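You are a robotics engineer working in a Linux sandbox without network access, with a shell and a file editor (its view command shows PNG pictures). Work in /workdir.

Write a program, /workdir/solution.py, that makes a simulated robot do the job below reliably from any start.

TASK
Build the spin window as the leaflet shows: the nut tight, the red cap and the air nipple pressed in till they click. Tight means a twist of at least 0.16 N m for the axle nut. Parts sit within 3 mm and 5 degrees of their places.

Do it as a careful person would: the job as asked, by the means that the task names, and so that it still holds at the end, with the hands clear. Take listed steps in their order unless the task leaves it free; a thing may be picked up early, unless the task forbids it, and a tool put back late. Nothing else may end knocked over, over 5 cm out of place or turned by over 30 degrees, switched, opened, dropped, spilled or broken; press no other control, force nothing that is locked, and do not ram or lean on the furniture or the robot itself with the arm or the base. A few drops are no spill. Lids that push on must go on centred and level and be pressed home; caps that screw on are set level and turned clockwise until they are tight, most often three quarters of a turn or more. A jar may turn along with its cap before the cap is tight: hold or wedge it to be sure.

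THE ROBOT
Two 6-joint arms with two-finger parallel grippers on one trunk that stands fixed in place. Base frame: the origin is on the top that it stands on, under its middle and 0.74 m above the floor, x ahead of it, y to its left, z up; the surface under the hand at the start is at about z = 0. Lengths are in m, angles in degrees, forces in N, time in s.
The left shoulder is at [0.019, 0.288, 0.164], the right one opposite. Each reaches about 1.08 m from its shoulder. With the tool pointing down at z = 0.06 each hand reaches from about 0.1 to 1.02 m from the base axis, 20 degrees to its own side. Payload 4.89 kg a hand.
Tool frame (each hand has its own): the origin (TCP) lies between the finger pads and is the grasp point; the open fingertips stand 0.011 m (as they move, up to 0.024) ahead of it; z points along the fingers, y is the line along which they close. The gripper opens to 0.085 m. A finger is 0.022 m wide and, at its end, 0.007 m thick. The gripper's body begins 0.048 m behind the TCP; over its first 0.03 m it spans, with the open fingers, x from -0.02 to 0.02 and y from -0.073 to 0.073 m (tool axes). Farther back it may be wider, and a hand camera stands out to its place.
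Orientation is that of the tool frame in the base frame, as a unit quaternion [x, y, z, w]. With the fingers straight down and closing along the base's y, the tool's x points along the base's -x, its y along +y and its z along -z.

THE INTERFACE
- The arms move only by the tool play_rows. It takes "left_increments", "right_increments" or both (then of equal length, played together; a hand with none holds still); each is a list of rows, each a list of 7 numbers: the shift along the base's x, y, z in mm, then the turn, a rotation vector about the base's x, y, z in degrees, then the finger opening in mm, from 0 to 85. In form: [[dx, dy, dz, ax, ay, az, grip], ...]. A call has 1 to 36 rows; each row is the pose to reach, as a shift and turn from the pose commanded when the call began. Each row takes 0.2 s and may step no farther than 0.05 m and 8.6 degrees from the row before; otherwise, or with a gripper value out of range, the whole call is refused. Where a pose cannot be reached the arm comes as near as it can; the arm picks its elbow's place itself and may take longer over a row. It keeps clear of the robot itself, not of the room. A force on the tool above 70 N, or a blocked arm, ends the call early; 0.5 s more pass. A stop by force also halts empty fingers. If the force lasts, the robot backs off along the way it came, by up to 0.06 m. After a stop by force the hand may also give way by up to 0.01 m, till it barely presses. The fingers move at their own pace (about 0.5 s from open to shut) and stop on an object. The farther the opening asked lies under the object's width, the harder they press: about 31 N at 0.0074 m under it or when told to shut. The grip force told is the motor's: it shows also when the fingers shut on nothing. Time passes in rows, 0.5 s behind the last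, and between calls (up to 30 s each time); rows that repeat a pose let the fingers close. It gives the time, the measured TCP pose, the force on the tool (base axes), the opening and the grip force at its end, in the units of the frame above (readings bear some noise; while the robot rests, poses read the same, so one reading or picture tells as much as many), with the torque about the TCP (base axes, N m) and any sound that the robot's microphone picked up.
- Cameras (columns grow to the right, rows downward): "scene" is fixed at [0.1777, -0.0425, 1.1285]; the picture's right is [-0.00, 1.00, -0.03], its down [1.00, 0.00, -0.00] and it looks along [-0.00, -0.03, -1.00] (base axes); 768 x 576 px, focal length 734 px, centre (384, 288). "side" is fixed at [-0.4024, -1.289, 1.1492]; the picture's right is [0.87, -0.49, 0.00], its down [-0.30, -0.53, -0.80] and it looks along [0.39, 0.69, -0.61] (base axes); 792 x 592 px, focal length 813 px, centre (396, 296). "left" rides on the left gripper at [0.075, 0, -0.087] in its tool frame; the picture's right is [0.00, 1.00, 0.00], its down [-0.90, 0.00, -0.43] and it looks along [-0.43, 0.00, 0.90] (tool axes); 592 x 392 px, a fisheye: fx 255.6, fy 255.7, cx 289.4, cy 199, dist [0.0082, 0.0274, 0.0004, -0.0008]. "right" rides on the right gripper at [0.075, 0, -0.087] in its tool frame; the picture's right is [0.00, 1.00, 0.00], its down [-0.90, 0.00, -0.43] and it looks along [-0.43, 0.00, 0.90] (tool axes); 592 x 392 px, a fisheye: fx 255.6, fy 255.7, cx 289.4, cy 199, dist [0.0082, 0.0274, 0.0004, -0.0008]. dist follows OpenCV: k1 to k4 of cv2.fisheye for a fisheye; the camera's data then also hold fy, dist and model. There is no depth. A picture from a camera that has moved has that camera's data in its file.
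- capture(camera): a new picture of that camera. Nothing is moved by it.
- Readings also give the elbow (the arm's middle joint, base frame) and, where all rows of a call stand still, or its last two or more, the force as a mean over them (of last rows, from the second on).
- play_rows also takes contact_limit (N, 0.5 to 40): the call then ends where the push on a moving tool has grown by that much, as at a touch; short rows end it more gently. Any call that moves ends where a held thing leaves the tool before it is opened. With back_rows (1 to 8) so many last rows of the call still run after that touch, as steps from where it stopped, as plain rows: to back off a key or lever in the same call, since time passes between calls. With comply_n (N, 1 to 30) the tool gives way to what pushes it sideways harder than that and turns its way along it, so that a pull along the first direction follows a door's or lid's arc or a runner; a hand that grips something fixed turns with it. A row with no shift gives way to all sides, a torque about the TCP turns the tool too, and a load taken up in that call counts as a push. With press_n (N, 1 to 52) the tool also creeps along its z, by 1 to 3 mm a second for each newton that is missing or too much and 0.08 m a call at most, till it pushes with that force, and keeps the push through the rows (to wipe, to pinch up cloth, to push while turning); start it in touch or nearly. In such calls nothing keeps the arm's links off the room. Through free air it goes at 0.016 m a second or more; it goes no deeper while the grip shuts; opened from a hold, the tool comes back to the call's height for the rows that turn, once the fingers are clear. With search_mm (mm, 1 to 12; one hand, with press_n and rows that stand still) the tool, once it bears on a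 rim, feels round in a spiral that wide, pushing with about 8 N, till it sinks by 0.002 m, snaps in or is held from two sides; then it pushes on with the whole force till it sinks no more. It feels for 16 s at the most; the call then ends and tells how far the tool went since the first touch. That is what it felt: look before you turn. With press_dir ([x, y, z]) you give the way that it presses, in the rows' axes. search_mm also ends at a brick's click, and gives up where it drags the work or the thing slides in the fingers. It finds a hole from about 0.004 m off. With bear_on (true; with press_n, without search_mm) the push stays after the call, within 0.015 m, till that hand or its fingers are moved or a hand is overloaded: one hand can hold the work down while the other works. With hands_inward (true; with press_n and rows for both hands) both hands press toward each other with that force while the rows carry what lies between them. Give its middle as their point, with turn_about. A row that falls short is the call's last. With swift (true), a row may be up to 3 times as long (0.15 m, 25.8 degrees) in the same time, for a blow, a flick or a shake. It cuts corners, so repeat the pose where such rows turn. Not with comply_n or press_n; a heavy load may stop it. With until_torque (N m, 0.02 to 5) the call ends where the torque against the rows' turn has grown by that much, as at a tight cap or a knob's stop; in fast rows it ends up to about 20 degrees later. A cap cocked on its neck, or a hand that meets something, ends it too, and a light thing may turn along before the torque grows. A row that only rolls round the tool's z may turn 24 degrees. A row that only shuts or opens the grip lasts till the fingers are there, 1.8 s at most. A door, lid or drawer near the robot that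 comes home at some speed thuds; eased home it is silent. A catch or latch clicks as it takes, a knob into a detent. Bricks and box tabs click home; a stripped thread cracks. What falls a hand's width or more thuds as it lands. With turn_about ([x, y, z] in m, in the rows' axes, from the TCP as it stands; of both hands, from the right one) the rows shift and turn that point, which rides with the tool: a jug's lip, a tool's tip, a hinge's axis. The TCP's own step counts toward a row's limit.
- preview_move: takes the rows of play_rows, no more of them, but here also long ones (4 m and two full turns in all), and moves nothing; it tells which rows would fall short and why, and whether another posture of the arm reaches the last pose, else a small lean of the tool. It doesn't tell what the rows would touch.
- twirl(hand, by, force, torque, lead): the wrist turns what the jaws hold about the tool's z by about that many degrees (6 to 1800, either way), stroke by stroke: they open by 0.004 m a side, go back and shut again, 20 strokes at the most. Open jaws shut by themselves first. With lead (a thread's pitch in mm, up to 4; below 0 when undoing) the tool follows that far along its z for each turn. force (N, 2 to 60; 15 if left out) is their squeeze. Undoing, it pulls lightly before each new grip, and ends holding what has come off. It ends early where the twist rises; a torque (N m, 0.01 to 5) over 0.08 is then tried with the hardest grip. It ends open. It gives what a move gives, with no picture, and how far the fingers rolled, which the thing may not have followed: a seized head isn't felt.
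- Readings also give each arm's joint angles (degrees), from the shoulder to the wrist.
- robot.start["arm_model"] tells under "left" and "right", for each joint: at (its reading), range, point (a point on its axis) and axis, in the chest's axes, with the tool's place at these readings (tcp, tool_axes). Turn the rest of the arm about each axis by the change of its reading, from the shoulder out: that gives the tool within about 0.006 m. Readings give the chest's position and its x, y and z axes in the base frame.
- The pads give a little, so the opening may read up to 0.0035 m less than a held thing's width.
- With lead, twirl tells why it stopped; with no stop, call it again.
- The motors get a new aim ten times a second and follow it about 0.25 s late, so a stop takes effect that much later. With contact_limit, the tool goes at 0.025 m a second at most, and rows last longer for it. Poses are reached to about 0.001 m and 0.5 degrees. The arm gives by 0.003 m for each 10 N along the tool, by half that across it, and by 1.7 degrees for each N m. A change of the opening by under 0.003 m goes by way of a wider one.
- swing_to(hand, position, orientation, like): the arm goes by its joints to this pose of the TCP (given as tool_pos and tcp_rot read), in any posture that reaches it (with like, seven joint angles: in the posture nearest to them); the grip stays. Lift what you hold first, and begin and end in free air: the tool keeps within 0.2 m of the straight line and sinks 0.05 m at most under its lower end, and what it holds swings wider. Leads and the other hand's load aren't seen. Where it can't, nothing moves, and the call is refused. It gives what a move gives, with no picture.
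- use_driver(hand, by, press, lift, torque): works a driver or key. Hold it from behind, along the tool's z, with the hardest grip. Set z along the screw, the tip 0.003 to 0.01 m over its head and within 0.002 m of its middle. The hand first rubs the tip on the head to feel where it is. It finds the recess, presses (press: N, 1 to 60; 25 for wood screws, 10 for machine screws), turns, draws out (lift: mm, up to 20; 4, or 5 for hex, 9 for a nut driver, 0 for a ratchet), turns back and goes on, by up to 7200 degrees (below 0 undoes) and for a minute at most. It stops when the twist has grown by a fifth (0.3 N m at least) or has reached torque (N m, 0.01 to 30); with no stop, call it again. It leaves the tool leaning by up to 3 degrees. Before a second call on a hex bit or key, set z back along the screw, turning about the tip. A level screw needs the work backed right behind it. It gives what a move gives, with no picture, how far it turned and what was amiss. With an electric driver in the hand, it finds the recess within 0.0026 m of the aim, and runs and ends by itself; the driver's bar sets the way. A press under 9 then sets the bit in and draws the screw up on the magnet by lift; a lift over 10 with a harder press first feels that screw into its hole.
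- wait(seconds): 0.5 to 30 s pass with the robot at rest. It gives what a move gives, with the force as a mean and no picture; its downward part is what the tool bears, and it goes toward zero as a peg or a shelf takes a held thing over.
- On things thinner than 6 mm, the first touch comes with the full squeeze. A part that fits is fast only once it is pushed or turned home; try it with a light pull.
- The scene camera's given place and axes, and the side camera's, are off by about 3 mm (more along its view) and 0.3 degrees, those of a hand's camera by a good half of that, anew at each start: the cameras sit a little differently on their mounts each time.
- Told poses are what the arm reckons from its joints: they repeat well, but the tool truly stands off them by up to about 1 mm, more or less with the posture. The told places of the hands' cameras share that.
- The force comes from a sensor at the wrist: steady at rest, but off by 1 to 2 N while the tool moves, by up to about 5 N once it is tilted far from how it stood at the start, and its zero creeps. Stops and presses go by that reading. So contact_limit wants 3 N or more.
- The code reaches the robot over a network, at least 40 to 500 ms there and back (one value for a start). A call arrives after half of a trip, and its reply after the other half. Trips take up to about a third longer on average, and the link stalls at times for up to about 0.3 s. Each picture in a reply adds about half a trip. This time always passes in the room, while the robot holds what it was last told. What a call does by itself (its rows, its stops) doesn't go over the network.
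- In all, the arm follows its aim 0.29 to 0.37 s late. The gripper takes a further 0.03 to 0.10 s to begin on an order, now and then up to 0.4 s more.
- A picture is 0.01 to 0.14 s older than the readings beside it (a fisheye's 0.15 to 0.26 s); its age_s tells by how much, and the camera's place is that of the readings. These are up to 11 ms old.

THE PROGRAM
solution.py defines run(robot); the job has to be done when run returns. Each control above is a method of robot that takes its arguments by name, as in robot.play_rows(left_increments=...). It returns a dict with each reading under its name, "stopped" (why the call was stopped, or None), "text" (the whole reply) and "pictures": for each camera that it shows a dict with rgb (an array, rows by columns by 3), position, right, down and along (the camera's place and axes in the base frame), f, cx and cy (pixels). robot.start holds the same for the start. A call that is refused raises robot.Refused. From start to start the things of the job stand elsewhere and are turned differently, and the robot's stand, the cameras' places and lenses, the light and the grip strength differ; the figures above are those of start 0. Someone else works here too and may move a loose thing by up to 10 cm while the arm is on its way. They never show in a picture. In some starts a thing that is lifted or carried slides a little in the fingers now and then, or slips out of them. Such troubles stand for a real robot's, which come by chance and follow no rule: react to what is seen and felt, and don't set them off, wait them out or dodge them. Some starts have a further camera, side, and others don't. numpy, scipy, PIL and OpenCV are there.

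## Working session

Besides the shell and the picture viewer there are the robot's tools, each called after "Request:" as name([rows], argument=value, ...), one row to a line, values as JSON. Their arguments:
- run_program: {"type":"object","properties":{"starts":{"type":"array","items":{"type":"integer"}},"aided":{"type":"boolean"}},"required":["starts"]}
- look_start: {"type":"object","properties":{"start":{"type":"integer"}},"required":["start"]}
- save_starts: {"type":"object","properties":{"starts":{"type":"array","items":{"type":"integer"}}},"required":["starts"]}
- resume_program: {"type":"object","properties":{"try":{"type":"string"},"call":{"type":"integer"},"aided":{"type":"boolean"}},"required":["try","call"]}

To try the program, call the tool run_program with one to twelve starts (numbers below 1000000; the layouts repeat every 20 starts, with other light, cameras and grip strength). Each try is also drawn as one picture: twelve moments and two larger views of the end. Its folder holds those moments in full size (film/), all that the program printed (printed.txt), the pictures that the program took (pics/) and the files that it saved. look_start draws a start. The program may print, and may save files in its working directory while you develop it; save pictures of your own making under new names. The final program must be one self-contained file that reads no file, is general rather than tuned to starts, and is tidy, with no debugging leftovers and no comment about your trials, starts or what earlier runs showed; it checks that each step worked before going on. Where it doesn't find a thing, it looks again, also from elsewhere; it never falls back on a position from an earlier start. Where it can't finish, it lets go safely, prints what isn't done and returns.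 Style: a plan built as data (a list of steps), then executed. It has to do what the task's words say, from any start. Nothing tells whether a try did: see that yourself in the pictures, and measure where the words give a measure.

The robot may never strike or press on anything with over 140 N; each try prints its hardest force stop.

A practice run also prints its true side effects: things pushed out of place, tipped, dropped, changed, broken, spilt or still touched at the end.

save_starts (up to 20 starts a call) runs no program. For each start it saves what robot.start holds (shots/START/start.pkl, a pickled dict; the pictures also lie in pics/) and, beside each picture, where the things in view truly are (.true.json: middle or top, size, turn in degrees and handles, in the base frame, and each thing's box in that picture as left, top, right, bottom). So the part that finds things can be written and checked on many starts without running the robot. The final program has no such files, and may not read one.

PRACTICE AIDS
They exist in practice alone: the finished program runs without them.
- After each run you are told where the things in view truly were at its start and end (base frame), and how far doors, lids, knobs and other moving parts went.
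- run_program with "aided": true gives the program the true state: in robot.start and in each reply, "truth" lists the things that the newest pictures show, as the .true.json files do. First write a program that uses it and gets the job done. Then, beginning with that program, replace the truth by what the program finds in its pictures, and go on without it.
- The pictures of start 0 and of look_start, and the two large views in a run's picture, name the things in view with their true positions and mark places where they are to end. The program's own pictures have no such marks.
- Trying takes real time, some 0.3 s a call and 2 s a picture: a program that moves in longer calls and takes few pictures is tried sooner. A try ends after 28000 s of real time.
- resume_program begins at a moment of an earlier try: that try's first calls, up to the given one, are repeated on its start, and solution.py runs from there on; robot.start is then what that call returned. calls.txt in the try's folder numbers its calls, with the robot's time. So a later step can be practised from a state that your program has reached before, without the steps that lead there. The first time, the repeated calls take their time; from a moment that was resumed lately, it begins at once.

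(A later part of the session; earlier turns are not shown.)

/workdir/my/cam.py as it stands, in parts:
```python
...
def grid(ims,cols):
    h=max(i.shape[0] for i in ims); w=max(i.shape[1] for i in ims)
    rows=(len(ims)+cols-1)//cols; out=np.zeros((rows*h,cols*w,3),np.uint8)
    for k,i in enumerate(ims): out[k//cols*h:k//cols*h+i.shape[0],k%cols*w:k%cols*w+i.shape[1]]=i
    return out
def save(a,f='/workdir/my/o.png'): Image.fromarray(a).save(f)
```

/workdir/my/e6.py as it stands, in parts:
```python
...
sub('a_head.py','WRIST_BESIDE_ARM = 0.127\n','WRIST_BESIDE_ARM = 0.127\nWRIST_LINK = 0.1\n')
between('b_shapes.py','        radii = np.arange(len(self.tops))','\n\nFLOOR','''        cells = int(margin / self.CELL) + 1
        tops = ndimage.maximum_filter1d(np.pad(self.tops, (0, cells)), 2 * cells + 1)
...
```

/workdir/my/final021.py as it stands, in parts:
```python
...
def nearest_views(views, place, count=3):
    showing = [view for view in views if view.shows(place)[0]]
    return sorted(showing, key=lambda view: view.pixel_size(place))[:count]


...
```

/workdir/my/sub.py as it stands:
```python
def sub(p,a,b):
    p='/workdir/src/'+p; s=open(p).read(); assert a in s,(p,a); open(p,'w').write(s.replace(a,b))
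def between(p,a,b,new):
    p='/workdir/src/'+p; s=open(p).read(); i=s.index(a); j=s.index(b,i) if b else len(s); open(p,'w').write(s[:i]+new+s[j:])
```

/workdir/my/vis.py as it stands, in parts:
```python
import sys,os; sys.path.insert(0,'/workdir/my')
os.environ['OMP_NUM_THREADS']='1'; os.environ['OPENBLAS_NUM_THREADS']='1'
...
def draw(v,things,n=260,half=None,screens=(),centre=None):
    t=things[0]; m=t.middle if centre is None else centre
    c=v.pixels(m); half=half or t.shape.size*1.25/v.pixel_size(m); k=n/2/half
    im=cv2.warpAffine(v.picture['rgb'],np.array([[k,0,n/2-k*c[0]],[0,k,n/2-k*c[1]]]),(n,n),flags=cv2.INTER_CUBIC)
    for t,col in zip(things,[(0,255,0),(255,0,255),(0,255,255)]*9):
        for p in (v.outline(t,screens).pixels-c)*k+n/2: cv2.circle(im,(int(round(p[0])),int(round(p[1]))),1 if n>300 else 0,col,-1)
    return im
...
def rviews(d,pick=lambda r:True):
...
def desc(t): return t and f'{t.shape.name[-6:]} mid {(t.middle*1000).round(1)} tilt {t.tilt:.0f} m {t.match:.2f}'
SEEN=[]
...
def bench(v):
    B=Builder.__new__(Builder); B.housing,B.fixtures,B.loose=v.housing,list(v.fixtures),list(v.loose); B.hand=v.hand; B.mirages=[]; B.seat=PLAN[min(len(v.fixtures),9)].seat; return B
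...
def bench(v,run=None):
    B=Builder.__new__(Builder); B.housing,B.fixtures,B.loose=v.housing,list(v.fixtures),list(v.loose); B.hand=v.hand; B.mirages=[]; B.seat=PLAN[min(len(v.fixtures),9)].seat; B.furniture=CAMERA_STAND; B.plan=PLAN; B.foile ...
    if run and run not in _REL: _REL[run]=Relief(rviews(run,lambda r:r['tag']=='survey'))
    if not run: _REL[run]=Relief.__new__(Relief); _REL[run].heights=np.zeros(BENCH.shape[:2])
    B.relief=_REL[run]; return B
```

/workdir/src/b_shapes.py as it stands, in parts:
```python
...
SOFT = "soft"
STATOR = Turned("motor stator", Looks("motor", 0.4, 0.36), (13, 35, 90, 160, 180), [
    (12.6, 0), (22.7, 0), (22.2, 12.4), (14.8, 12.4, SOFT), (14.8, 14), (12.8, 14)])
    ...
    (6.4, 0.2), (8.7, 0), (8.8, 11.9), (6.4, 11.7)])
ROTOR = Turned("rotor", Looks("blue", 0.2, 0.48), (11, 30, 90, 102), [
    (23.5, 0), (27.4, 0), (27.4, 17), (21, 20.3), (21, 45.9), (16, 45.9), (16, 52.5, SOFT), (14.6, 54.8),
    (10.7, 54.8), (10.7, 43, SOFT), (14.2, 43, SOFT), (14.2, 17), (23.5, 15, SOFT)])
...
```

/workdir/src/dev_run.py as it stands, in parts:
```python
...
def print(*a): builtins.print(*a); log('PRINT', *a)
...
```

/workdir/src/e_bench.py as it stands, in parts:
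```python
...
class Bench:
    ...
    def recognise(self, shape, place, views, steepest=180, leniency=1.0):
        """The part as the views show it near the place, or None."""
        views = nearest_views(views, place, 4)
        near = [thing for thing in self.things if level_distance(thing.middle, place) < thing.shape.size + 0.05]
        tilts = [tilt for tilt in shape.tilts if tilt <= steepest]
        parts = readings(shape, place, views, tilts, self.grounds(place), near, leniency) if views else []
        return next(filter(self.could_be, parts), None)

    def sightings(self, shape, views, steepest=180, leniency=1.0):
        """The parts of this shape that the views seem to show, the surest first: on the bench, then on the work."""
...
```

Request:
run_program(starts=[180,183,184,185,186,187,189,190,191,193,196,199], aided=true)

```text
start 180: the program ran to its end; ended at 1310 s after 826 calls; force stops 0; side effects: none; picture: runs/023_start180/film.png
truly, at the start (base frame, m): window housing middle [0.272, -0.034, 0.036], turned -167.0 degrees; motor stator middle [0.089, 0.082, 0.007], turned -155.0 degrees; ball bearing middle [0.185, 0.125, 0.018], turned -90.0 degrees; bearing spacer middle [0.255, 0.125, 0.02], turned -90.0 degrees; ball bearing middle [0.185, 0.188, 0.018], turned -90.0 degrees; rotor middle [0.295, 0.363, 0.027], turned 38.0 degrees; glass disc middle [0.319, -0.247, 0.022], turned -93.0 degrees; guard ring middle [0.242, -0.45, 0.02], turned -124.0 degrees; axle nut middle [0.183, -0.2, 0.024], turned 44.0 degrees; hub cap middle [0.056, -0.16, 0.009], turned -66.0 degrees; air nipple middle [0.062, -0.061, 0.021], turned -80.0 degrees; leaflet middle [0.557, -0.079, 0.133], turned -86.0 degrees;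 blue t-shirt middle [0.519, -0.443, 0.044], its own corners (two of the hem, then the upper outer ends) [[0.518, -0.32, 0.002], [0.526, -0.462, 0.001], [0.423, -0.342, 0.001], [0.576, -0.372, 0.001]], the middle of its top edge [0.485, -0.58, 0.005], 13% lying open; grey t-shirt middle [0.514, 0.352, 0.054], its own corners (two of the hem, then the upper outer ends) [[0.485, 0.264, 0.002], [0.503, 0.312, 0.001], [0.576, 0.249, 0.017], [0.557, 0.279, 0.005]], the middle of its top edge [0.519, 0.381, 0.098], 10% lying open
truly, at the end (base frame, m): window housing middle [0.273, -0.033, 0.036], turned -167.0 degrees; motor stator middle [0.292, -0.029, 0.019], turned -150.0 degrees; ball bearing middle [0.292, -0.029, 0.032], turned -118.0 degrees; bearing spacer middle [0.292, -0.029, 0.042], turned -117.0 degrees; ball bearing middle [0.292, -0.029, 0.052], turned -117.0 degrees; rotor middle [0.292, -0.029, 0.04], turned -2.0 degrees; glass disc middle [0.292, -0.029, 0.066], turned -135.0 degrees; guard ring middle [0.292, -0.029, 0.054], turned 4.0 degrees; axle nut middle [0.292, -0.029, 0.072], turned -144.0 degrees; hub cap middle [0.292, -0.029, 0.086], turned -33.0 degrees; air nipple middle [0.2, -0.05, 0.041], turned 134.0 degrees; blue t-shirt middle [0.519, -0.443, 0.044], its own corners (two of the hem, then the upper outer ends) [[0.518, -0.32, 0.002], [0.526, -0.462, 0.001], [0.423, -0.342, 0.001], [0.576, -0.372, 0.001]], the middle of its top edge [0.485, -0.58, 0.005], 13% lying open; glass board middle [0.265, -0.322, 0.01], turned -93.0 degrees; leaflet middle [0.557, -0.079, 0.133], turned -86.0 degrees
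The spin window is built.

start 183: the program ran to its end; ended at 1354 s after 815 calls; force stops 0; side effects: none; picture: runs/023_start183/film.png
truly, at the start (base frame, m): window housing middle [0.334, -0.104, 0.036], turned -94.0 degrees; motor stator middle [0.393, 0.196, 0.015], turned -104.0 degrees; ball bearing middle [0.288, 0.078, 0.018], turned -93.0 degrees; bearing spacer middle [0.358, 0.074, 0.02], turned -93.0 degrees; ball bearing middle [0.291, 0.141, 0.018], turned -93.0 degrees; rotor middle [0.139, 0.14, 0.027], turned -59.0 degrees; glass disc middle [0.388, -0.293, 0.022], turned -89.0 degrees; guard ring middle [0.371, -0.496, 0.02], turned -96.0 degrees; axle nut middle [0.276, -0.249, 0.024], turned -108.0 degrees; hub cap middle [0.463, -0.108, 0.009], turned 135.0 degrees; air nipple middle [0.217, -0.102, 0.021], turned 23.0 degrees; leaflet middle [0.638, -0.068, 0.133], turned -94.0 degrees; blue t-shirt middle [0.619, -0.493, 0.044], its own corners (two of the hem, then the upper outer ends) [[0.618, -0.37, 0.002], [0.626, -0.512, 0.001], [0.523, -0.391, 0.001], [0.676, -0.421, 0.001]], the middle of its top edge [0.585, -0.629, 0.005], 13% lying open; grey t-shirt middle [0.614, 0.302, 0.054], its own corners (two of the hem, then the upper outer ends) [[0.585, 0.214, 0.002], [0.603, 0.262, 0.001], [0.675, 0.199, 0.017], [0.657, 0.23, 0.005]], the middle of its top edge [0.619, 0.332, 0.098], 10% lying open; motor board middle [0.361, 0.134, 0.011], turned -93.0 degrees; glass board middle [0.339, -0.371, 0.01], turned -89.0 degrees
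truly, at the end (base frame, m): window housing middle [0.334, -0.104, 0.036], turned -94.0 degrees; motor stator middle [0.336, -0.085, 0.019], turned 169.0 degrees; ball bearing middle [0.335, -0.084, 0.032], turned 149.0 degrees; bearing spacer middle [0.335, -0.085, 0.042], turned -120.0 degrees; ball bearing middle [0.336, -0.084, 0.052], turned -123.0 degrees; rotor middle [0.246, 0.017, 0.027], turned 170.0 degrees; glass disc middle [0.388, -0.293, 0.022], turned -89.0 degrees; guard ring middle [0.371, -0.496, 0.02], turned -96.0 degrees; axle nut middle [0.276, -0.249, 0.024], turned -108.0 degrees; hub cap middle [0.463, -0.108, 0.009], turned 135.0 degrees; air nipple middle [0.217, -0.102, 0.021], turned 23.0 degrees; grey t-shirt middle [0.614, 0.302, 0.054], its own corners (two of the hem, then the upper outer ends) [[0.585, 0.214, 0.002], [0.603, 0.262, 0.001], [0.675, 0.199, 0.017], [0.657, 0.23, 0.005]], the middle of its top edge [0.619, 0.332, 0.098], 10% lying open; motor board middle [0.361, 0.135, 0.011], turned -93.0 degrees
Stopping, as the rotor was found elsewhere.
Not fitted: rotor, glass disc, axle nut, hub cap, guard ring, air nipple.

start 184: the program ran to its end; ended at 889 s after 512 calls; force stops 0; side effects: none; picture: runs/023_start184/film.png
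truly, at the start (base frame, m): window housing middle [0.332, -0.049, 0.036], turned 96.0 degrees; motor stator middle [0.192, 0.172, 0.007], turned -5.0 degrees; ball bearing middle [0.285, 0.125, 0.018], turned -90.0 degrees; bearing spacer middle [0.355, 0.125, 0.02], turned -90.0 degrees; ball bearing middle [0.285, 0.188, 0.018], turned -90.0 degrees; rotor middle [0.484, 0.095, 0.032], turned 173.0 degrees; glass disc middle [0.339, -0.269, 0.018], turned 109.0 degrees; guard ring middle [0.402, -0.427, 0.02], turned -80.0 degrees; axle nut middle [0.181, -0.257, 0.016], turned 22.0 degrees; hub cap middle [0.46, -0.054, 0.009], turned -108.0 degrees; air nipple middle [0.226, 0.116, 0.021], turned -41.0 degrees; leaflet middle [0.634, -0.029, 0.133], turned -89.0 degrees; blue t-shirt middle [0.619, -0.443, 0.044], its own corners (two of the hem, then the upper outer ends) [[0.618, -0.32, 0.002], [0.626, -0.462, 0.001], [0.523, -0.341, 0.001], [0.676, -0.371, 0.001]], the middle of its top edge [0.585, -0.579, 0.005], 13% lying open; grey t-shirt middle [0.614, 0.352, 0.054], its own corners (two of the hem, then the upper outer ends) [[0.585, 0.264, 0.002], [0.603, 0.312, 0.001], [0.675, 0.249, 0.017], [0.657, 0.28, 0.005]], the middle of its top edge [0.619, 0.382, 0.098], 10% lying open; glass board middle [0.355, -0.32, 0.01], turned -90.0 degrees; motor board middle [0.355, 0.185, 0.011], turned -90.0 degrees
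truly, at the end (base frame, m): window housing middle [0.332, -0.049, 0.036], turned 96.0 degrees; motor stator middle [0.334, -0.069, 0.019], turned -33.0 degrees; ball bearing middle [0.334, -0.069, 0.032], turned -108.0 degrees; bearing spacer middle [0.334, -0.069, 0.042], turned 43.0 degrees; ball bearing middle [0.334, -0.069, 0.052], turned -109.0 degrees; rotor middle [0.428, 0.033, 0.027], turned 125.0 degrees; glass disc middle [0.339, -0.269, 0.018], turned 109.0 degrees; guard ring middle [0.402, -0.427, 0.02], turned -80.0 degrees; axle nut middle [0.181, -0.257, 0.016], turned 22.0 degrees; hub cap middle [0.46, -0.054, 0.009], turned -108.0 degrees; air nipple middle [0.226, 0.116, 0.021], turned -41.0 degrees; glass board middle [0.355, -0.32, 0.01], turned -90.0 degrees; blue t-shirt middle [0.619, -0.443, 0.044], its own corners (two of the hem, then the upper outer ends) [[0.618, -0.32, 0.002], [0.626, -0.462, 0.001], [0.523, -0.341, 0.001], [0.676, -0.371, 0.001]], the middle of its top edge [0.585, -0.579, 0.005], 13% lying open
Stopping, as the rotor was not found.
Not fitted: rotor, glass disc, axle nut, hub cap, guard ring, air nipple.

start 185: the program ran to its end; ended at 730 s after 442 calls; force stops 0; side effects: none; picture: runs/023_start185/film.png
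truly, at the start (base frame, m): window housing middle [0.283, -0.086, 0.036], turned -20.0 degrees; motor stator middle [0.082, 0.132, 0.007], turned -21.0 degrees; ball bearing middle [0.181, 0.078, 0.018], turned -92.0 degrees; bearing spacer middle [0.251, 0.075, 0.02], turned -92.0 degrees; ball bearing middle [0.184, 0.141, 0.018], turned -92.0 degrees; rotor middle [0.385, 0.096, 0.033], turned -107.0 degrees; glass disc middle [0.304, -0.303, 0.022], turned -94.0 degrees; guard ring middle [0.231, -0.465, 0.02], turned -92.0 degrees; axle nut middle [0.109, -0.107, 0.016], turned 1.0 degrees; hub cap middle [0.212, -0.255, 0.017], turned -58.0 degrees; air nipple middle [0.314, 0.097, 0.029], turned 20.0 degrees; blue t-shirt middle [0.519, -0.493, 0.044], its own corners (two of the hem, then the upper outer ends) [[0.518, -0.37, 0.002], [0.526, -0.512, 0.001], [0.423, -0.391, 0.001], [0.576, -0.421, 0.001]], the middle of its top edge [0.485, -0.63, 0.005], 13% lying open; leaflet middle [0.549, -0.082, 0.133], turned -95.0 degrees; grey t-shirt middle [0.514, 0.302, 0.054], its own corners (two of the hem, then the upper outer ends) [[0.485, 0.214, 0.002], [0.503, 0.262, 0.001], [0.575, 0.199, 0.017], [0.557, 0.23, 0.005]], the middle of its top edge [0.519, 0.332, 0.098], 10% lying open; glass board middle [0.249, -0.377, 0.01], turned -94.0 degrees; end mill board middle [0.445, -0.445, 0.717], turned -90.0 degrees
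truly, at the end (base frame, m): window housing middle [0.283, -0.086, 0.036], turned -20.0 degrees; motor stator middle [0.241, -0.05, 0.035], turned 4.0 degrees; ball bearing middle [0.181, 0.078, 0.018], turned -92.0 degrees; bearing spacer middle [0.251, 0.075, 0.02], turned -92.0 degrees; ball bearing middle [0.184, 0.141, 0.018], turned -92.0 degrees; rotor middle [0.385, 0.096, 0.033], turned -107.0 degrees; glass disc middle [0.304, -0.303, 0.022], turned -94.0 degrees; guard ring middle [0.231, -0.465, 0.02], turned -92.0 degrees; axle nut middle [0.109, -0.107, 0.016], turned 1.0 degrees; hub cap middle [0.212, -0.255, 0.017], turned -58.0 degrees; air nipple middle [0.314, 0.097, 0.029], turned 20.0 degrees; blue t-shirt middle [0.519, -0.493, 0.044], its own corners (two of the hem, then the upper outer ends) [[0.518, -0.37, 0.002], [0.526, -0.512, 0.001], [0.423, -0.391, 0.001], [0.576, -0.421, 0.001]], the middle of its top edge [0.485, -0.63, 0.005], 13% lying open; glass board middle [0.249, -0.377, 0.01], turned -94.0 degrees; leaflet middle [0.549, -0.082, 0.133], turned -95.0 degrees; end mill board middle [0.445, -0.445, 0.717], turned -90.0 degrees
Stopping, as the motor stator was not found.
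Not fitted: motor stator, ball bearing, bearing spacer, ball bearing, rotor, glass disc, axle nut, hub cap, guard ring, air nipple.

start 186: the program ran to its end; ended at 1335 s after 729 calls; force stops 0; side effects: none; picture: runs/023_start186/film.png
truly, at the start (base frame, m): window housing middle [0.34, 0.061, 0.036], turned -87.0 degrees; motor stator middle [0.367, 0.423, 0.007], turned 66.0 degrees; ball bearing middle [0.285, 0.225, 0.018], turned -90.0 degrees; bearing spacer middle [0.355, 0.225, 0.02], turned -90.0 degrees; ball bearing middle [0.285, 0.288, 0.018], turned -90.0 degrees; rotor middle [0.208, 0.086, 0.027], turned 24.0 degrees; glass disc middle [0.167, -0.25, 0.012], turned 63.0 degrees; guard ring middle [0.351, -0.349, 0.02], turned -115.0 degrees; axle nut middle [0.493, 0.045, 0.016], turned 99.0 degrees; hub cap middle [0.23, -0.071, 0.014], turned -89.0 degrees; air nipple middle [0.169, 0.213, 0.021], turned 43.0 degrees; grey t-shirt middle [0.614, 0.452, 0.054], its own corners (two of the hem, then the upper outer ends) [[0.585, 0.364, 0.002], [0.603, 0.412, 0.001], [0.676, 0.349, 0.017], [0.657, 0.379, 0.005]], the middle of its top edge [0.619, 0.481, 0.098], 10% lying open; leaflet middle [0.648, 0.062, 0.133], turned -96.0 degrees; motor board middle [0.355, 0.285, 0.011], turned -90.0 degrees; blue t-shirt middle [0.619, -0.343, 0.044], its own corners (two of the hem, then the upper outer ends) [[0.618, -0.22, 0.002], [0.626, -0.362, 0.001], [0.523, -0.242, 0.001], [0.676, -0.272, 0.001]], the middle of its top edge [0.585, -0.48, 0.005], 13% lying open; glass board middle [0.328, -0.229, 0.01], turned -94.0 degrees
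truly, at the end (base frame, m): window housing middle [0.339, 0.061, 0.036], turned -87.0 degrees; motor stator middle [0.338, 0.081, 0.019], turned 127.0 degrees; ball bearing middle [0.338, 0.081, 0.032], turned -103.0 degrees; bearing spacer middle [0.338, 0.081, 0.042], turned -65.0 degrees; ball bearing middle [0.338, 0.081, 0.052], turned -118.0 degrees; rotor middle [0.339, 0.081, 0.04], turned 12.0 degrees; glass disc middle [0.338, 0.081, 0.066], turned -45.0 degrees; guard ring middle [0.339, 0.081, 0.054], turned -38.0 degrees; axle nut middle [0.338, 0.081, 0.072], turned 39.0 degrees; hub cap middle [0.338, 0.081, 0.086], turned -160.0 degrees; air nipple middle [0.344, -0.013, 0.041], turned 79.0 degrees; blue t-shirt middle [0.619, -0.343, 0.044], its own corners (two of the hem, then the upper outer ends) [[0.618, -0.22, 0.002], [0.626, -0.362, 0.001], [0.523, -0.242, 0.001], [0.676, -0.272, 0.001]], the middle of its top edge [0.585, -0.48, 0.005], 13% lying open; glass board middle [0.328, -0.229, 0.01], turned -94.0 degrees
The spin window is built.

start 187: the program ran to its end; ended at 1040 s after 732 calls; force stops 0; side effects: none; picture: runs/023_start187/film.png
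truly, at the start (base frame, m): window housing middle [0.327, 0.014, 0.036], turned -26.0 degrees; motor stator middle [0.174, 0.316, 0.012], turned 50.0 degrees; ball bearing middle [0.235, 0.175, 0.018], turned -90.0 degrees; bearing spacer middle [0.305, 0.175, 0.02], turned -90.0 degrees; ball bearing middle [0.235, 0.238, 0.018], turned -90.0 degrees; rotor middle [0.299, 0.403, 0.027], turned 58.0 degrees; glass disc middle [0.36, -0.186, 0.022], turned -96.0 degrees; guard ring middle [0.256, -0.35, 0.02], turned 119.0 degrees; axle nut middle [0.175, -0.18, 0.016], turned -123.0 degrees; hub cap middle [0.173, -0.116, 0.009], turned -154.0 degrees; air nipple middle [0.424, 0.166, 0.029], turned 120.0 degrees; grey t-shirt middle [0.564, 0.402, 0.054], its own corners (two of the hem, then the upper outer ends) [[0.535, 0.314, 0.002], [0.553, 0.362, 0.001], [0.626, 0.299, 0.017], [0.607, 0.329, 0.005]], the middle of its top edge [0.569, 0.431, 0.098], 10% lying open; leaflet middle [0.582, -0.001, 0.133], turned -89.0 degrees; blue t-shirt middle [0.569, -0.393, 0.044], its own corners (two of the hem, then the upper outer ends) [[0.568, -0.27, 0.002], [0.576, -0.412, 0.001], [0.473, -0.292, 0.001], [0.626, -0.322, 0.001]], the middle of its top edge [0.535, -0.53, 0.005], 13% lying open; glass board middle [0.302, -0.258, 0.01], turned -96.0 degrees
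truly, at the end (base frame, m): window housing middle [0.326, 0.015, 0.036], turned -26.0 degrees; ball bearing middle [0.308, 0.024, 0.032], turned -105.0 degrees; bearing spacer middle [0.308, 0.024, 0.042], turned -70.0 degrees; ball bearing middle [0.308, 0.024, 0.052], turned -110.0 degrees; rotor middle [0.308, 0.024, 0.04], turned -4.0 degrees; glass disc middle [0.308, 0.023, 0.066], turned -73.0 degrees; guard ring middle [0.308, 0.024, 0.054], turned -88.0 degrees; axle nut middle [0.308, 0.024, 0.072], turned -109.0 degrees; hub cap middle [0.308, 0.024, 0.086], turned -178.0 degrees; air nipple middle [0.393, -0.018, 0.041], turned 79.0 degrees; blue t-shirt middle [0.569, -0.393, 0.044], its own corners (two of the hem, then the upper outer ends) [[0.568, -0.27, 0.002], [0.576, -0.412, 0.001], [0.473, -0.292, 0.001], [0.626, -0.322, 0.001]], the middle of its top edge [0.535, -0.53, 0.005], 13% lying open; glass board middle [0.302, -0.258, 0.01], turned -96.0 degrees
The spin window is built.

start 189: the program ran to its end; ended at 1305 s after 893 calls; force stops 0; side effects: none; picture: runs/023_start189/film.png
truly, at the start (base frame, m): window housing middle [0.307, 0.039, 0.036], turned -2.0 degrees; motor stator middle [0.206, 0.345, 0.015], turned 78.0 degrees; ball bearing middle [0.223, 0.228, 0.018], turned -91.0 degrees; bearing spacer middle [0.293, 0.227, 0.02], turned -91.0 degrees; ball bearing middle [0.224, 0.291, 0.018], turned -91.0 degrees; rotor middle [0.406, 0.168, 0.032], turned -115.0 degrees; glass disc middle [0.348, -0.125, 0.022], turned -82.0 degrees; guard ring middle [0.325, -0.29, 0.02], turned -166.0 degrees; axle nut middle [0.44, 0.021, 0.016], turned 124.0 degrees; hub cap middle [0.147,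 -0.006, 0.009], turned -33.0 degrees; air nipple middle [0.17, 0.119, 0.021], turned 3.0 degrees; leaflet middle [0.582, 0.088, 0.133], turned -90.0 degrees; grey t-shirt middle [0.564, 0.452, 0.054], its own corners (two of the hem, then the upper outer ends) [[0.535, 0.364, 0.002], [0.553, 0.412, 0.001], [0.625, 0.349, 0.017], [0.607, 0.38, 0.005]], the middle of its top edge [0.569, 0.482, 0.098], 10% lying open; blue t-shirt middle [0.569, -0.343, 0.044], its own corners (two of the hem, then the upper outer ends) [[0.568, -0.22, 0.002], [0.576, -0.362, 0.001], [0.473, -0.241, 0.001], [0.626, -0.271, 0.001]], the middle of its top edge [0.535, -0.479, 0.005], 13% lying open; motor board middle [0.294, 0.287, 0.011], turned -91.0 degrees; glass board middle [0.309, -0.209, 0.01], turned -82.0 degrees
truly, at the end (base frame, m): window housing middle [0.306, 0.039, 0.036], turned -1.0 degrees; motor stator middle [0.287, 0.039, 0.019], turned 16.0 degrees; ball bearing middle [0.287, 0.039, 0.032], turned 172.0 degrees; bearing spacer middle [0.286, 0.039, 0.042], turned -112.0 degrees; ball bearing middle [0.286, 0.039, 0.052], turned 60.0 degrees; rotor middle [0.286, 0.039, 0.04], turned 54.0 degrees; glass disc middle [0.287, 0.039, 0.066], turned 32.0 degrees; guard ring middle [0.287, 0.039, 0.054], turned -83.0 degrees; axle nut middle [0.286, 0.039, 0.072], turned 165.0 degrees; hub cap middle [0.286, 0.039, 0.086], turned -77.0 degrees; air nipple middle [0.38, 0.037, 0.041], turned 31.0 degrees; blue t-shirt middle [0.569, -0.343, 0.044], its own corners (two of the hem, then the upper outer ends) [[0.568, -0.22, 0.002], [0.576, -0.362, 0.001], [0.473, -0.241, 0.001], [0.626, -0.271, 0.001]], the middle of its top edge [0.535, -0.479, 0.005], 13% lying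 open; glass board middle [0.309, -0.21, 0.01], turned -82.0 degrees
The spin window is built.

start 190: the program ran to its end; ended at 1287 s after 789 calls; force stops 0; side effects: none; picture: runs/023_start190/film.png
truly, at the start (base frame, m): window housing middle [0.321, -0.101, 0.036], turned 88.0 degrees; motor stator middle [0.347, 0.221, 0.015], turned 26.0 degrees; ball bearing middle [0.299, 0.064, 0.018], turned -87.0 degrees; bearing spacer middle [0.369, 0.068, 0.02], turned -87.0 degrees; ball bearing middle [0.296, 0.127, 0.018], turned -87.0 degrees; rotor middle [0.214, 0.198, 0.027], turned -171.0 degrees; glass disc middle [0.246, -0.446, 0.016], turned 96.0 degrees; guard ring middle [0.395, -0.437, 0.02], turned -90.0 degrees; axle nut middle [0.438, -0.312, 0.024], turned 171.0 degrees; hub cap middle [0.148, -0.247, 0.009], turned -18.0 degrees; air nipple middle [0.445, -0.019, 0.021], turned -154.0 degrees; blue t-shirt middle [0.619, -0.493, 0.044], its own corners (two of the hem, then the upper outer ends) [[0.618, -0.37, 0.002], [0.626, -0.512, 0.001], [0.523, -0.391, 0.001], [0.676, -0.421, 0.001]], the middle of its top edge [0.585, -0.629, 0.005], 13% lying open; leaflet middle [0.653, -0.126, 0.133], turned -87.0 degrees; glass board middle [0.355, -0.373, 0.01], turned -90.0 degrees; motor board middle [0.366, 0.128, 0.011], turned -87.0 degrees; grey t-shirt middle [0.614, 0.302, 0.054], its own corners (two of the hem, then the upper outer ends) [[0.585, 0.214, 0.002], [0.603, 0.262, 0.001], [0.675, 0.199, 0.017], [0.657, 0.23, 0.005]], the middle of its top edge [0.619, 0.332, 0.098], 10% lying open
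truly, at the end (base frame, m): window housing middle [0.321, -0.101, 0.036], turned 87.0 degrees; motor stator middle [0.32, -0.121, 0.019], turned -51.0 degrees; ball bearing middle [0.32, -0.121, 0.032], turned -52.0 degrees; bearing spacer middle [0.32, -0.121, 0.042], turned 108.0 degrees; ball bearing middle [0.32, -0.121, 0.052], turned -158.0 degrees; rotor middle [0.32, -0.121, 0.04], turned -127.0 degrees; glass disc middle [0.32, -0.121, 0.066], turned 92.0 degrees; guard ring middle [0.32, -0.121, 0.054], turned -114.0 degrees; axle nut middle [0.32, -0.121, 0.072], turned -144.0 degrees; hub cap middle [0.32, -0.121, 0.086], turned -178.0 degrees; air nipple middle [0.324, -0.027, 0.041], turned -121.0 degrees; glass board middle [0.355, -0.373, 0.01], turned -90.0 degrees; blue t-shirt middle [0.619, -0.493, 0.044], its own corners (two of the hem, then the upper outer ends) [[0.618, -0.37, 0.002], [0.626, -0.512, 0.001], [0.523, -0.391, 0.001], [0.676, -0.421, 0.001]], the middle of its top edge [0.585, -0.629, 0.005], 13% lying open; leaflet middle [0.653, -0.126, 0.133], turned -87.0 degrees
The spin window is built.

start 191: the program ran to its end; ended at 1267 s after 783 calls; force stops 0; side effects: none; picture: runs/023_start191/film.png
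truly, at the start (base frame, m): window housing middle [0.292, -0.004, 0.036], turned -161.0 degrees; motor stator middle [0.228, 0.389, 0.007], turned 113.0 degrees; ball bearing middle [0.243, 0.199, 0.018], turned -95.0 degrees; bearing spacer middle [0.313, 0.193, 0.02], turned -95.0 degrees; ball bearing middle [0.248, 0.262, 0.018], turned -95.0 degrees; rotor middle [0.126, 0.185, 0.027], turned 169.0 degrees; glass disc middle [0.366, -0.186, 0.022], turned -90.0 degrees; guard ring middle [0.346, -0.37, 0.02], turned -23.0 degrees; axle nut middle [0.2, -0.317, 0.024], turned 0.0 degrees; hub cap middle [0.15, -0.149, 0.009], turned -44.0 degrees; air nipple middle [0.341, 0.344, 0.029], turned -69.0 degrees; grey t-shirt middle [0.564, 0.402, 0.054], its own corners (two of the hem, then the upper outer ends) [[0.535, 0.314, 0.002], [0.553, 0.362, 0.001], [0.626, 0.299, 0.017], [0.607, 0.329, 0.005]], the middle of its top edge [0.569, 0.431, 0.098], 10% lying open; leaflet middle [0.592, 0.008, 0.133], turned -93.0 degrees; blue t-shirt middle [0.569, -0.393, 0.044], its own corners (two of the hem, then the upper outer ends) [[0.568, -0.27, 0.002], [0.576, -0.412, 0.001], [0.473, -0.292, 0.001], [0.626, -0.322, 0.001]], the middle of its top edge [0.535, -0.53, 0.005], 13% lying open; glass board middle [0.316, -0.264, 0.01], turned -90.0 degrees; motor board middle [0.318, 0.253, 0.011], turned -95.0 degrees
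truly, at the end (base frame, m): window housing middle [0.292, -0.004, 0.036], turned -161.0 degrees; motor stator middle [0.311, 0.002, 0.019], turned 70.0 degrees; ball bearing middle [0.311, 0.002, 0.032], turned -171.0 degrees; bearing spacer middle [0.311, 0.002, 0.042], turned -120.0 degrees; ball bearing middle [0.311, 0.002, 0.052], turned -46.0 degrees; rotor middle [0.311, 0.003, 0.04], turned -151.0 degrees; glass disc middle [0.311, 0.003, 0.066], turned -106.0 degrees; guard ring middle [0.311, 0.002, 0.054], turned -155.0 degrees; axle nut middle [0.311, 0.002, 0.072], turned 67.0 degrees; hub cap middle [0.311, 0.002, 0.086], turned -179.0 degrees; air nipple middle [0.222, -0.028, 0.041], turned -31.0 degrees; grey t-shirt middle [0.564, 0.402, 0.054], its own corners (two of the hem, then the upper outer ends) [[0.535, 0.314, 0.002], [0.553, 0.362, 0.001], [0.626, 0.299, 0.017], [0.607, 0.329, 0.005]], the middle of its top edge [0.569, 0.431, 0.098], 10% lying open; motor board middle [0.318, 0.253, 0.011], turned -95.0 degrees
The spin window is built.

start 193: the program ran to its end; ended at 1420 s after 937 calls; force stops 0; side effects: none; picture: runs/023_start193/film.png
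truly, at the start (base frame, m): window housing middle [0.368, -0.05, 0.036], turned 121.0 degrees; motor stator middle [0.392, 0.304, 0.011], turned 118.0 degrees; ball bearing middle [0.285, 0.125, 0.018], turned -90.0 degrees; bearing spacer middle [0.355, 0.125, 0.02], turned -90.0 degrees; ball bearing middle [0.285, 0.188, 0.018], turned -90.0 degrees; rotor middle [0.214, 0.139, 0.032], turned 153.0 degrees; glass disc middle [0.426, -0.261, 0.022], turned -93.0 degrees; guard ring middle [0.349, -0.463, 0.02], turned 163.0 degrees; axle nut middle [0.222, -0.147, 0.016], turned -68.0 degrees; hub cap middle [0.258, -0.293, 0.017], turned 77.0 degrees; air nipple middle [0.367, 0.093, 0.029], turned 56.0 degrees; grey t-shirt middle [0.614, 0.352, 0.054], its own corners (two of the hem, then the upper outer ends) [[0.585, 0.264, 0.002], [0.603, 0.312, 0.001], [0.676, 0.249, 0.017], [0.657, 0.279, 0.005]], the middle of its top edge [0.619, 0.381, 0.098], 10% lying open; motor board middle [0.355, 0.185, 0.011], turned -90.0 degrees; leaflet middle [0.643, -0.026, 0.133], turned -89.0 degrees; glass board middle [0.372, -0.336, 0.01], turned -93.0 degrees; blue t-shirt middle [0.619, -0.443, 0.044], its own corners (two of the hem, then the upper outer ends) [[0.618, -0.32, 0.002], [0.626, -0.462, 0.001], [0.523, -0.342, 0.001], [0.676, -0.372, 0.001]], the middle of its top edge [0.585, -0.58, 0.005], 13% lying open
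truly, at the end (base frame, m): window housing middle [0.368, -0.05, 0.036], turned 121.0 degrees; motor stator middle [0.378, -0.067, 0.019], turned 178.0 degrees; ball bearing middle [0.378, -0.067, 0.032], turned -101.0 degrees; bearing spacer middle [0.378, -0.067, 0.042], turned -87.0 degrees; ball bearing middle [0.378, -0.067, 0.052], turned -123.0 degrees; rotor middle [0.378, -0.067, 0.04], turned 83.0 degrees; glass disc middle [0.378, -0.067, 0.066], turned -46.0 degrees; guard ring middle [0.378, -0.067, 0.054], turned -23.0 degrees; axle nut middle [0.378, -0.067, 0.072], turned -115.0 degrees; hub cap middle [0.378, -0.067, 0.086], turned 136.0 degrees; air nipple middle [0.329, 0.013, 0.041], turned 30.0 degrees; glass board middle [0.372, -0.336, 0.01], turned -93.0 degrees; blue t-shirt middle [0.619, -0.443, 0.044], its own corners (two of the hem, then the upper outer ends) [[0.618, -0.32, 0.002], [0.626, -0.462, 0.001], [0.523, -0.342, 0.001], [0.676, -0.372, 0.001]], the middle of its top edge [0.585, -0.58, 0.005], 13% lying open
The spin window is built.

start 196: the program ran to its end; ended at 1201 s after 726 calls; force stops 0; side effects: none; picture: runs/023_start196/film.png
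truly, at the start (base frame, m): window housing middle [0.255, 0.055, 0.036], turned -75.0 degrees; motor stator middle [0.341, 0.388, 0.015], turned 165.0 degrees; ball bearing middle [0.284, 0.231, 0.018], turned -92.0 degrees; bearing spacer middle [0.354, 0.229, 0.02], turned -92.0 degrees; ball bearing middle [0.286, 0.294, 0.018], turned -92.0 degrees; rotor middle [0.433, 0.058, 0.027], turned -79.0 degrees; glass disc middle [0.385, -0.141, 0.022], turned -87.0 degrees; guard ring middle [0.369, -0.331, 0.02], turned 91.0 degrees; axle nut middle [0.243, -0.182, 0.024], turned -172.0 degrees; hub cap middle [0.249, -0.315, 0.017], turned -137.0 degrees; air nipple middle [0.194, 0.242, 0.021], turned 62.0 degrees; leaflet middle [0.653, 0.091, 0.133], turned -95.0 degrees; grey t-shirt middle [0.614, 0.452, 0.054], its own corners (two of the hem, then the upper outer ends) [[0.585, 0.364, 0.002], [0.603, 0.412, 0.001], [0.676, 0.349, 0.017], [0.657, 0.379, 0.005]], the middle of its top edge [0.619, 0.481, 0.098], 10% lying open; glass board middle [0.34, -0.222, 0.01], turned -87.0 degrees; motor board middle [0.356, 0.289, 0.011], turned -92.0 degrees; blue t-shirt middle [0.619, -0.343, 0.044], its own corners (two of the hem, then the upper outer ends) [[0.618, -0.22, 0.002], [0.626, -0.362, 0.001], [0.523, -0.242, 0.001], [0.676, -0.272, 0.001]], the middle of its top edge [0.585, -0.48, 0.005], 13% lying open
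truly, at the end (base frame, m): window housing middle [0.255, 0.055, 0.036], turned -75.0 degrees; motor stator middle [0.249, 0.075, 0.019], turned 90.0 degrees; ball bearing middle [0.25, 0.074, 0.032], turned -120.0 degrees; bearing spacer middle [0.249, 0.074, 0.042], turned -122.0 degrees; ball bearing middle [0.249, 0.074, 0.052], turned -73.0 degrees; rotor middle [0.249, 0.075, 0.04], turned -102.0 degrees; glass disc middle [0.25, 0.075, 0.066], turned -169.0 degrees; guard ring middle [0.25, 0.075, 0.054], turned 74.0 degrees; axle nut middle [0.249, 0.075, 0.072], turned 175.0 degrees; hub cap middle [0.25, 0.075, 0.087], turned 145.0 degrees; air nipple middle [0.274, -0.016, 0.041], turned 136.0 degrees; blue t-shirt middle [0.619, -0.343, 0.044], its own corners (two of the hem, then the upper outer ends) [[0.618, -0.22, 0.002], [0.626, -0.362, 0.001], [0.523, -0.242, 0.001], [0.676, -0.272, 0.001]], the middle of its top edge [0.585, -0.48, 0.005], 13% lying open; glass board middle [0.34, -0.222, 0.01], turned -87.0 degrees
The spin window is built.

start 199: the program ran to its end; ended at 1278 s after 784 calls; force stops 0; side effects: none; picture: runs/023_start199/film.png
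truly, at the start (base frame, m): window housing middle [0.235, -0.02, 0.036], turned -13.0 degrees; motor stator middle [0.16, 0.291, 0.007], turned 117.0 degrees; ball bearing middle [0.245, 0.184, 0.018], turned -89.0 degrees; bearing spacer middle [0.315, 0.186, 0.02], turned -89.0 degrees; ball bearing middle [0.244, 0.247, 0.018], turned -89.0 degrees; rotor middle [0.095, 0.161, 0.027], turned -32.0 degrees; glass disc middle [0.355, -0.192, 0.022], turned -90.0 degrees; guard ring middle [0.311, -0.395, 0.02], turned -83.0 degrees; axle nut middle [0.06, -0.234, 0.016], turned 97.0 degrees; hub cap middle [0.458, 0.048, 0.009], turned -74.0 degrees; air nipple middle [0.401, 0.114, 0.021], turned -4.0 degrees; leaflet middle [0.611, -0.04, 0.133], turned -91.0 degrees; grey t-shirt middle [0.564, 0.402, 0.054], its own corners (two of the hem, then the upper outer ends) [[0.535, 0.314, 0.002], [0.553, 0.362, 0.001], [0.626, 0.299, 0.017], [0.607, 0.329, 0.005]], the middle of its top edge [0.569, 0.431, 0.098], 10% lying open; blue t-shirt middle [0.569, -0.393, 0.044], its own corners (two of the hem, then the upper outer ends) [[0.568, -0.27, 0.002], [0.576, -0.412, 0.001], [0.473, -0.292, 0.001], [0.626, -0.322, 0.001]], the middle of its top edge [0.535, -0.53, 0.005], 13% lying open; glass board middle [0.305, -0.27, 0.01], turned -90.0 degrees
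truly, at the end (base frame, m): window housing middle [0.234, -0.02, 0.036], turned -13.0 degrees; motor stator middle [0.215, -0.015, 0.019], turned -145.0 degrees; ball bearing middle [0.215, -0.015, 0.032], turned -68.0 degrees; bearing spacer middle [0.215, -0.015, 0.042], turned -62.0 degrees; ball bearing middle [0.215, -0.015, 0.052], turned 178.0 degrees; rotor middle [0.215, -0.015, 0.04], turned -68.0 degrees; glass disc middle [0.215, -0.015, 0.066], turned -92.0 degrees; guard ring middle [0.214, -0.015, 0.054], turned 135.0 degrees; axle nut middle [0.215, -0.015, 0.072], turned 57.0 degrees; hub cap middle [0.215, -0.015, 0.086], turned -39.0 degrees; air nipple middle [0.306, -0.036, 0.041], turned -105.0 degrees; blue t-shirt middle [0.569, -0.393, 0.044], its own corners (two of the hem, then the upper outer ends) [[0.568, -0.27, 0.002], [0.576, -0.412, 0.001], [0.473, -0.292, 0.001], [0.626, -0.322, 0.001]], the middle of its top edge [0.535, -0.53, 0.005], 13% lying open; glass board middle [0.305, -0.27, 0.01], turned -90.0 degrees
The spin window is built.
```

```bash
cd /workdir; for s in 183 184; do echo == $s; grep -n "PRINT.*rotor\|TRUE rotor\|<update_part rotor\|<search rotor" runs/023_start$s/log.txt | cut -c1-120 | head -16; done; echo == 185; grep -n "PRINT\|TRUE motor stator\|<update_part mo\|<search" runs/023_start185/log.txt | cut -c1-120 | head -24
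```

```text
== 183
14:      TRUE rotor [139.0, 140.0, 27.0] [0.0, 0.055] tilt 0 yaw -59.0
550:   <update_part rotor foot [138.92 139.92  -0.12] tilt 0.0 m 0.86
559:    <update_part rotor foot [138.85 139.83  -0.2 ] tilt 0.0 m 0.87
571:PRINT DROPPED rotor foot [286.51 -28.8   85.89] tilt 0.2 m 0.00
575:PRINT Trying again, as the rotor is not in the fingers.
586:      TRUE rotor [246.0, 17.0, 27.0] [0.0, 0.055] tilt 180 yaw 170.0
615:    <search rotor foot [248.92  11.19   4.4 ] tilt 12.0 m 0.50 
618:PRINT Trying again, as the rotor was found elsewhere.
635:   <update_part rotor foot [250.01  10.32   4.05] tilt 13.8 m 0.52
675:     <search rotor foot [251.39  18.27   5.53] tilt 10.0 m 0.49 
679:PRINT Trying again, as the rotor was found elsewhere.
697:   <update_part rotor foot [251.33  20.44   5.19] tilt 11.5 m 0.52
733:     <search rotor foot [251.28  19.23   5.42] tilt 10.6 m 0.51 
737:PRINT Trying again, as the rotor was found elsewhere.
755:   <update_part rotor foot [251.2   18.2    5.36] tilt 10.1 m 0.51
790:     <search rotor foot [251.2   19.58   5.2 ] tilt 10.8 m 0.53 
== 184
14:      TRUE rotor [484.0, 95.0, 32.0] [-0.001, 0.065] tilt 11 yaw 173.0
550:   <update_part rotor foot [479.38  96.68   4.71] tilt 10.8 m 0.74
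559:    <update_part rotor foot [479.34  96.71   4.65] tilt 10.8 m 0.74
571:PRINT DROPPED rotor foot [371.56 -27.85  86.23] tilt 3.0 m 0.00
575:PRINT Trying again, as the rotor is not in the fingers.
586:      TRUE rotor [428.0, 33.0, 27.0] [0.0, 0.055] tilt 180 yaw 125.0
807:PRINT Stopping, as the rotor was not found.
812:PRINT Not fitted: rotor, glass disc, axle nut, hub cap, guard ring, air nipple.
== 185
10:      TRUE motor stator [82.0, 132.0, 7.0] [0.0, 0.014] tilt 0 yaw -21.0
166:   <update_part motor stator foot [ 81.8  132.12  -0.09] tilt 0.0 m 0.73
175:    <update_part motor stator foot [ 81.68 132.19  -0.16] tilt 0.0 m 0.75
187:PRINT DROPPED motor stator foot [240.51 -51.71  85.34] tilt 0.3 m 0.00
191:PRINT Trying again, as the motor stator is not in the fingers.
202:      TRUE motor stator [241.0, -50.0, 35.0] [0.005, 0.064] tilt 55 yaw 4.0
638:PRINT Stopping, as the motor stator was not found.
643:PRINT Not fitted: motor stator, ball bearing, bearing spacer, ball bearing, rotor, glass disc, axle nut, hub cap, gu
```

```bash
cd /workdir; cat > /tmp/e.py <<'E'
import sys; sys.path.insert(0,'/workdir/my')
from sub import *
sub('b_shapes.py','(11, 30, 90, 102), [','(11, 30, 50, 90, 102, 165, 180), [')
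sub('b_shapes.py','(13, 35, 90, 160, 180), [','(13, 35, 60, 90, 125, 160, 180), [')
E
python /tmp/e.py
for s in 183 184 185; do grep -n -A14 "PRINT DROPPED \(rotor\|motor\)" runs/023_start$s/log.txt | grep "DROPPED\|capture" | cut -c1-60; done
cat > /tmp/t.py <<'E'
exec(open('/workdir/my/vis.py').read())
ims=[]
for run,sh,tilt in (('023_start183',ROTOR,180),('023_start184',ROTOR,180),('023_start185',STATOR,55)):
    V=rviews(run,lambda r:any(t['name']==sh.name and t.get('tilt')==tilt for t in r['truth'] or []))[:9]
    m=np.array([t for t in V[0].truth if t['name']==sh.name][0]['centre'])
    B=bench(V[0],run); print(run,m,[v.n for v in V])
    for vs in (V[:3],V[3:6],V[6:9]):
        t0=time.time(); p=B.recognise(sh,m,vs); print(' ',desc(p),round(time.time()-t0,1), SEEN[-1][3].round(2), desc(SEEN[-1][1]))
        print('     S',[desc(x) for x in islice(B.sightings(sh,vs,leniency=0.8),2)])
    p=B.recognise(sh,m,V,leniency=0.6) or SEEN[-1][1]
    ims+=[draw(v,[p],n=250,screens=B.work) for v in nearest_views(V,m,4)]
save(grid(ims,4))
E
python /tmp/t.py
```

```text
571:PRINT DROPPED rotor foot [286.51 -28.8   85.89] tilt 0.2
585-  #316 capture left
571:PRINT DROPPED rotor foot [371.56 -27.85  86.23] tilt 3.0
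585-  #315 capture left
187:PRINT DROPPED motor stator foot [240.51 -51.71  85.34] t
201-  #109 capture left
023_start183 [0.25 0.02 0.03] [316, 320, 324, 328, 332, 336, 340, 344, 348]
  rotor mid [246.2  17.4  27.2] tilt 179 m 0.80 5.2 0.78 rotor mid [246.2  17.4  27.2] tilt 179 m 0.80
     S ['rotor mid [246.2  17.4  27.2] tilt 179 m 0.80']
  rotor mid [246.3  17.3  27.3] tilt 179 m 0.83 4.9 0.84 rotor mid [246.3  17.3  27.3] tilt 179 m 0.83
     S ['rotor mid [246.3  17.3  27.3] tilt 179 m 0.83']
  rotor mid [246.1  17.3  27.3] tilt 179 m 0.82 5.4 0.85 rotor mid [246.1  17.3  27.3] tilt 179 m 0.82
     S ['rotor mid [246.1  17.3  27.2] tilt 179 m 0.82', 'rotor mid [438.4 179.8  21.5] tilt 50 m 0.43']
023_start184 [0.43 0.03 0.03] [315, 319, 323, 327, 331, 335, 339, 343, 347]
  rotor mid [429.   32.6  27. ] tilt 179 m 0.80 5.6 0.71 rotor mid [429.   32.6  27. ] tilt 179 m 0.80
     S ['rotor mid [429.   32.5  27. ] tilt 179 m 0.80']
  rotor mid [428.7  32.8  27.6] tilt 179 m 0.80 5.9 0.81 rotor mid [428.7  32.8  27.6] tilt 179 m 0.80
     S ['rotor mid [428.7  32.8  27.6] tilt 179 m 0.80']
  rotor mid [428.6  32.4  27.2] tilt 179 m 0.79 3.6 0.67 rotor mid [428.6  32.4  27.2] tilt 179 m 0.79
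     S ['rotor mid [428.7  32.4  27.2] tilt 179 m 0.79']
023_start185 [ 0.24 -0.05  0.04] [109, 113, 117, 121, 125, 129, 133, 137, 141]
  stator mid [240.  -49.2  35.4] tilt 60 m 0.58 2.8 0.82 stator mid [240.  -49.2  35.4] tilt 60 m 0.58
     S ['stator mid [438.1 195.8  18.3] tilt 36 m 0.74', 'stator mid [240.  -49.2  35.4] tilt 60 m 0.58']
  None 0.0 0.34 stator mid [-52.7 110.   16.9] tilt 55 m 0.42
     S ['stator mid [266.3   7.5  21.6] tilt 128 m 0.59', 'stator mid [373.9 -23.5  18.2] tilt 37 m 0.54']
  stator mid [243.8 -51.   30.7] tilt 59 m 0.64 2.0 0.74 stator mid [243.8 -51.   30.7] tilt 59 m 0.64
     S ['stator mid [429.3  36.7  18.7] tilt 33 m 0.65', 'stator mid [243.8 -51.   30.8] tilt 59 m 0.64']
```

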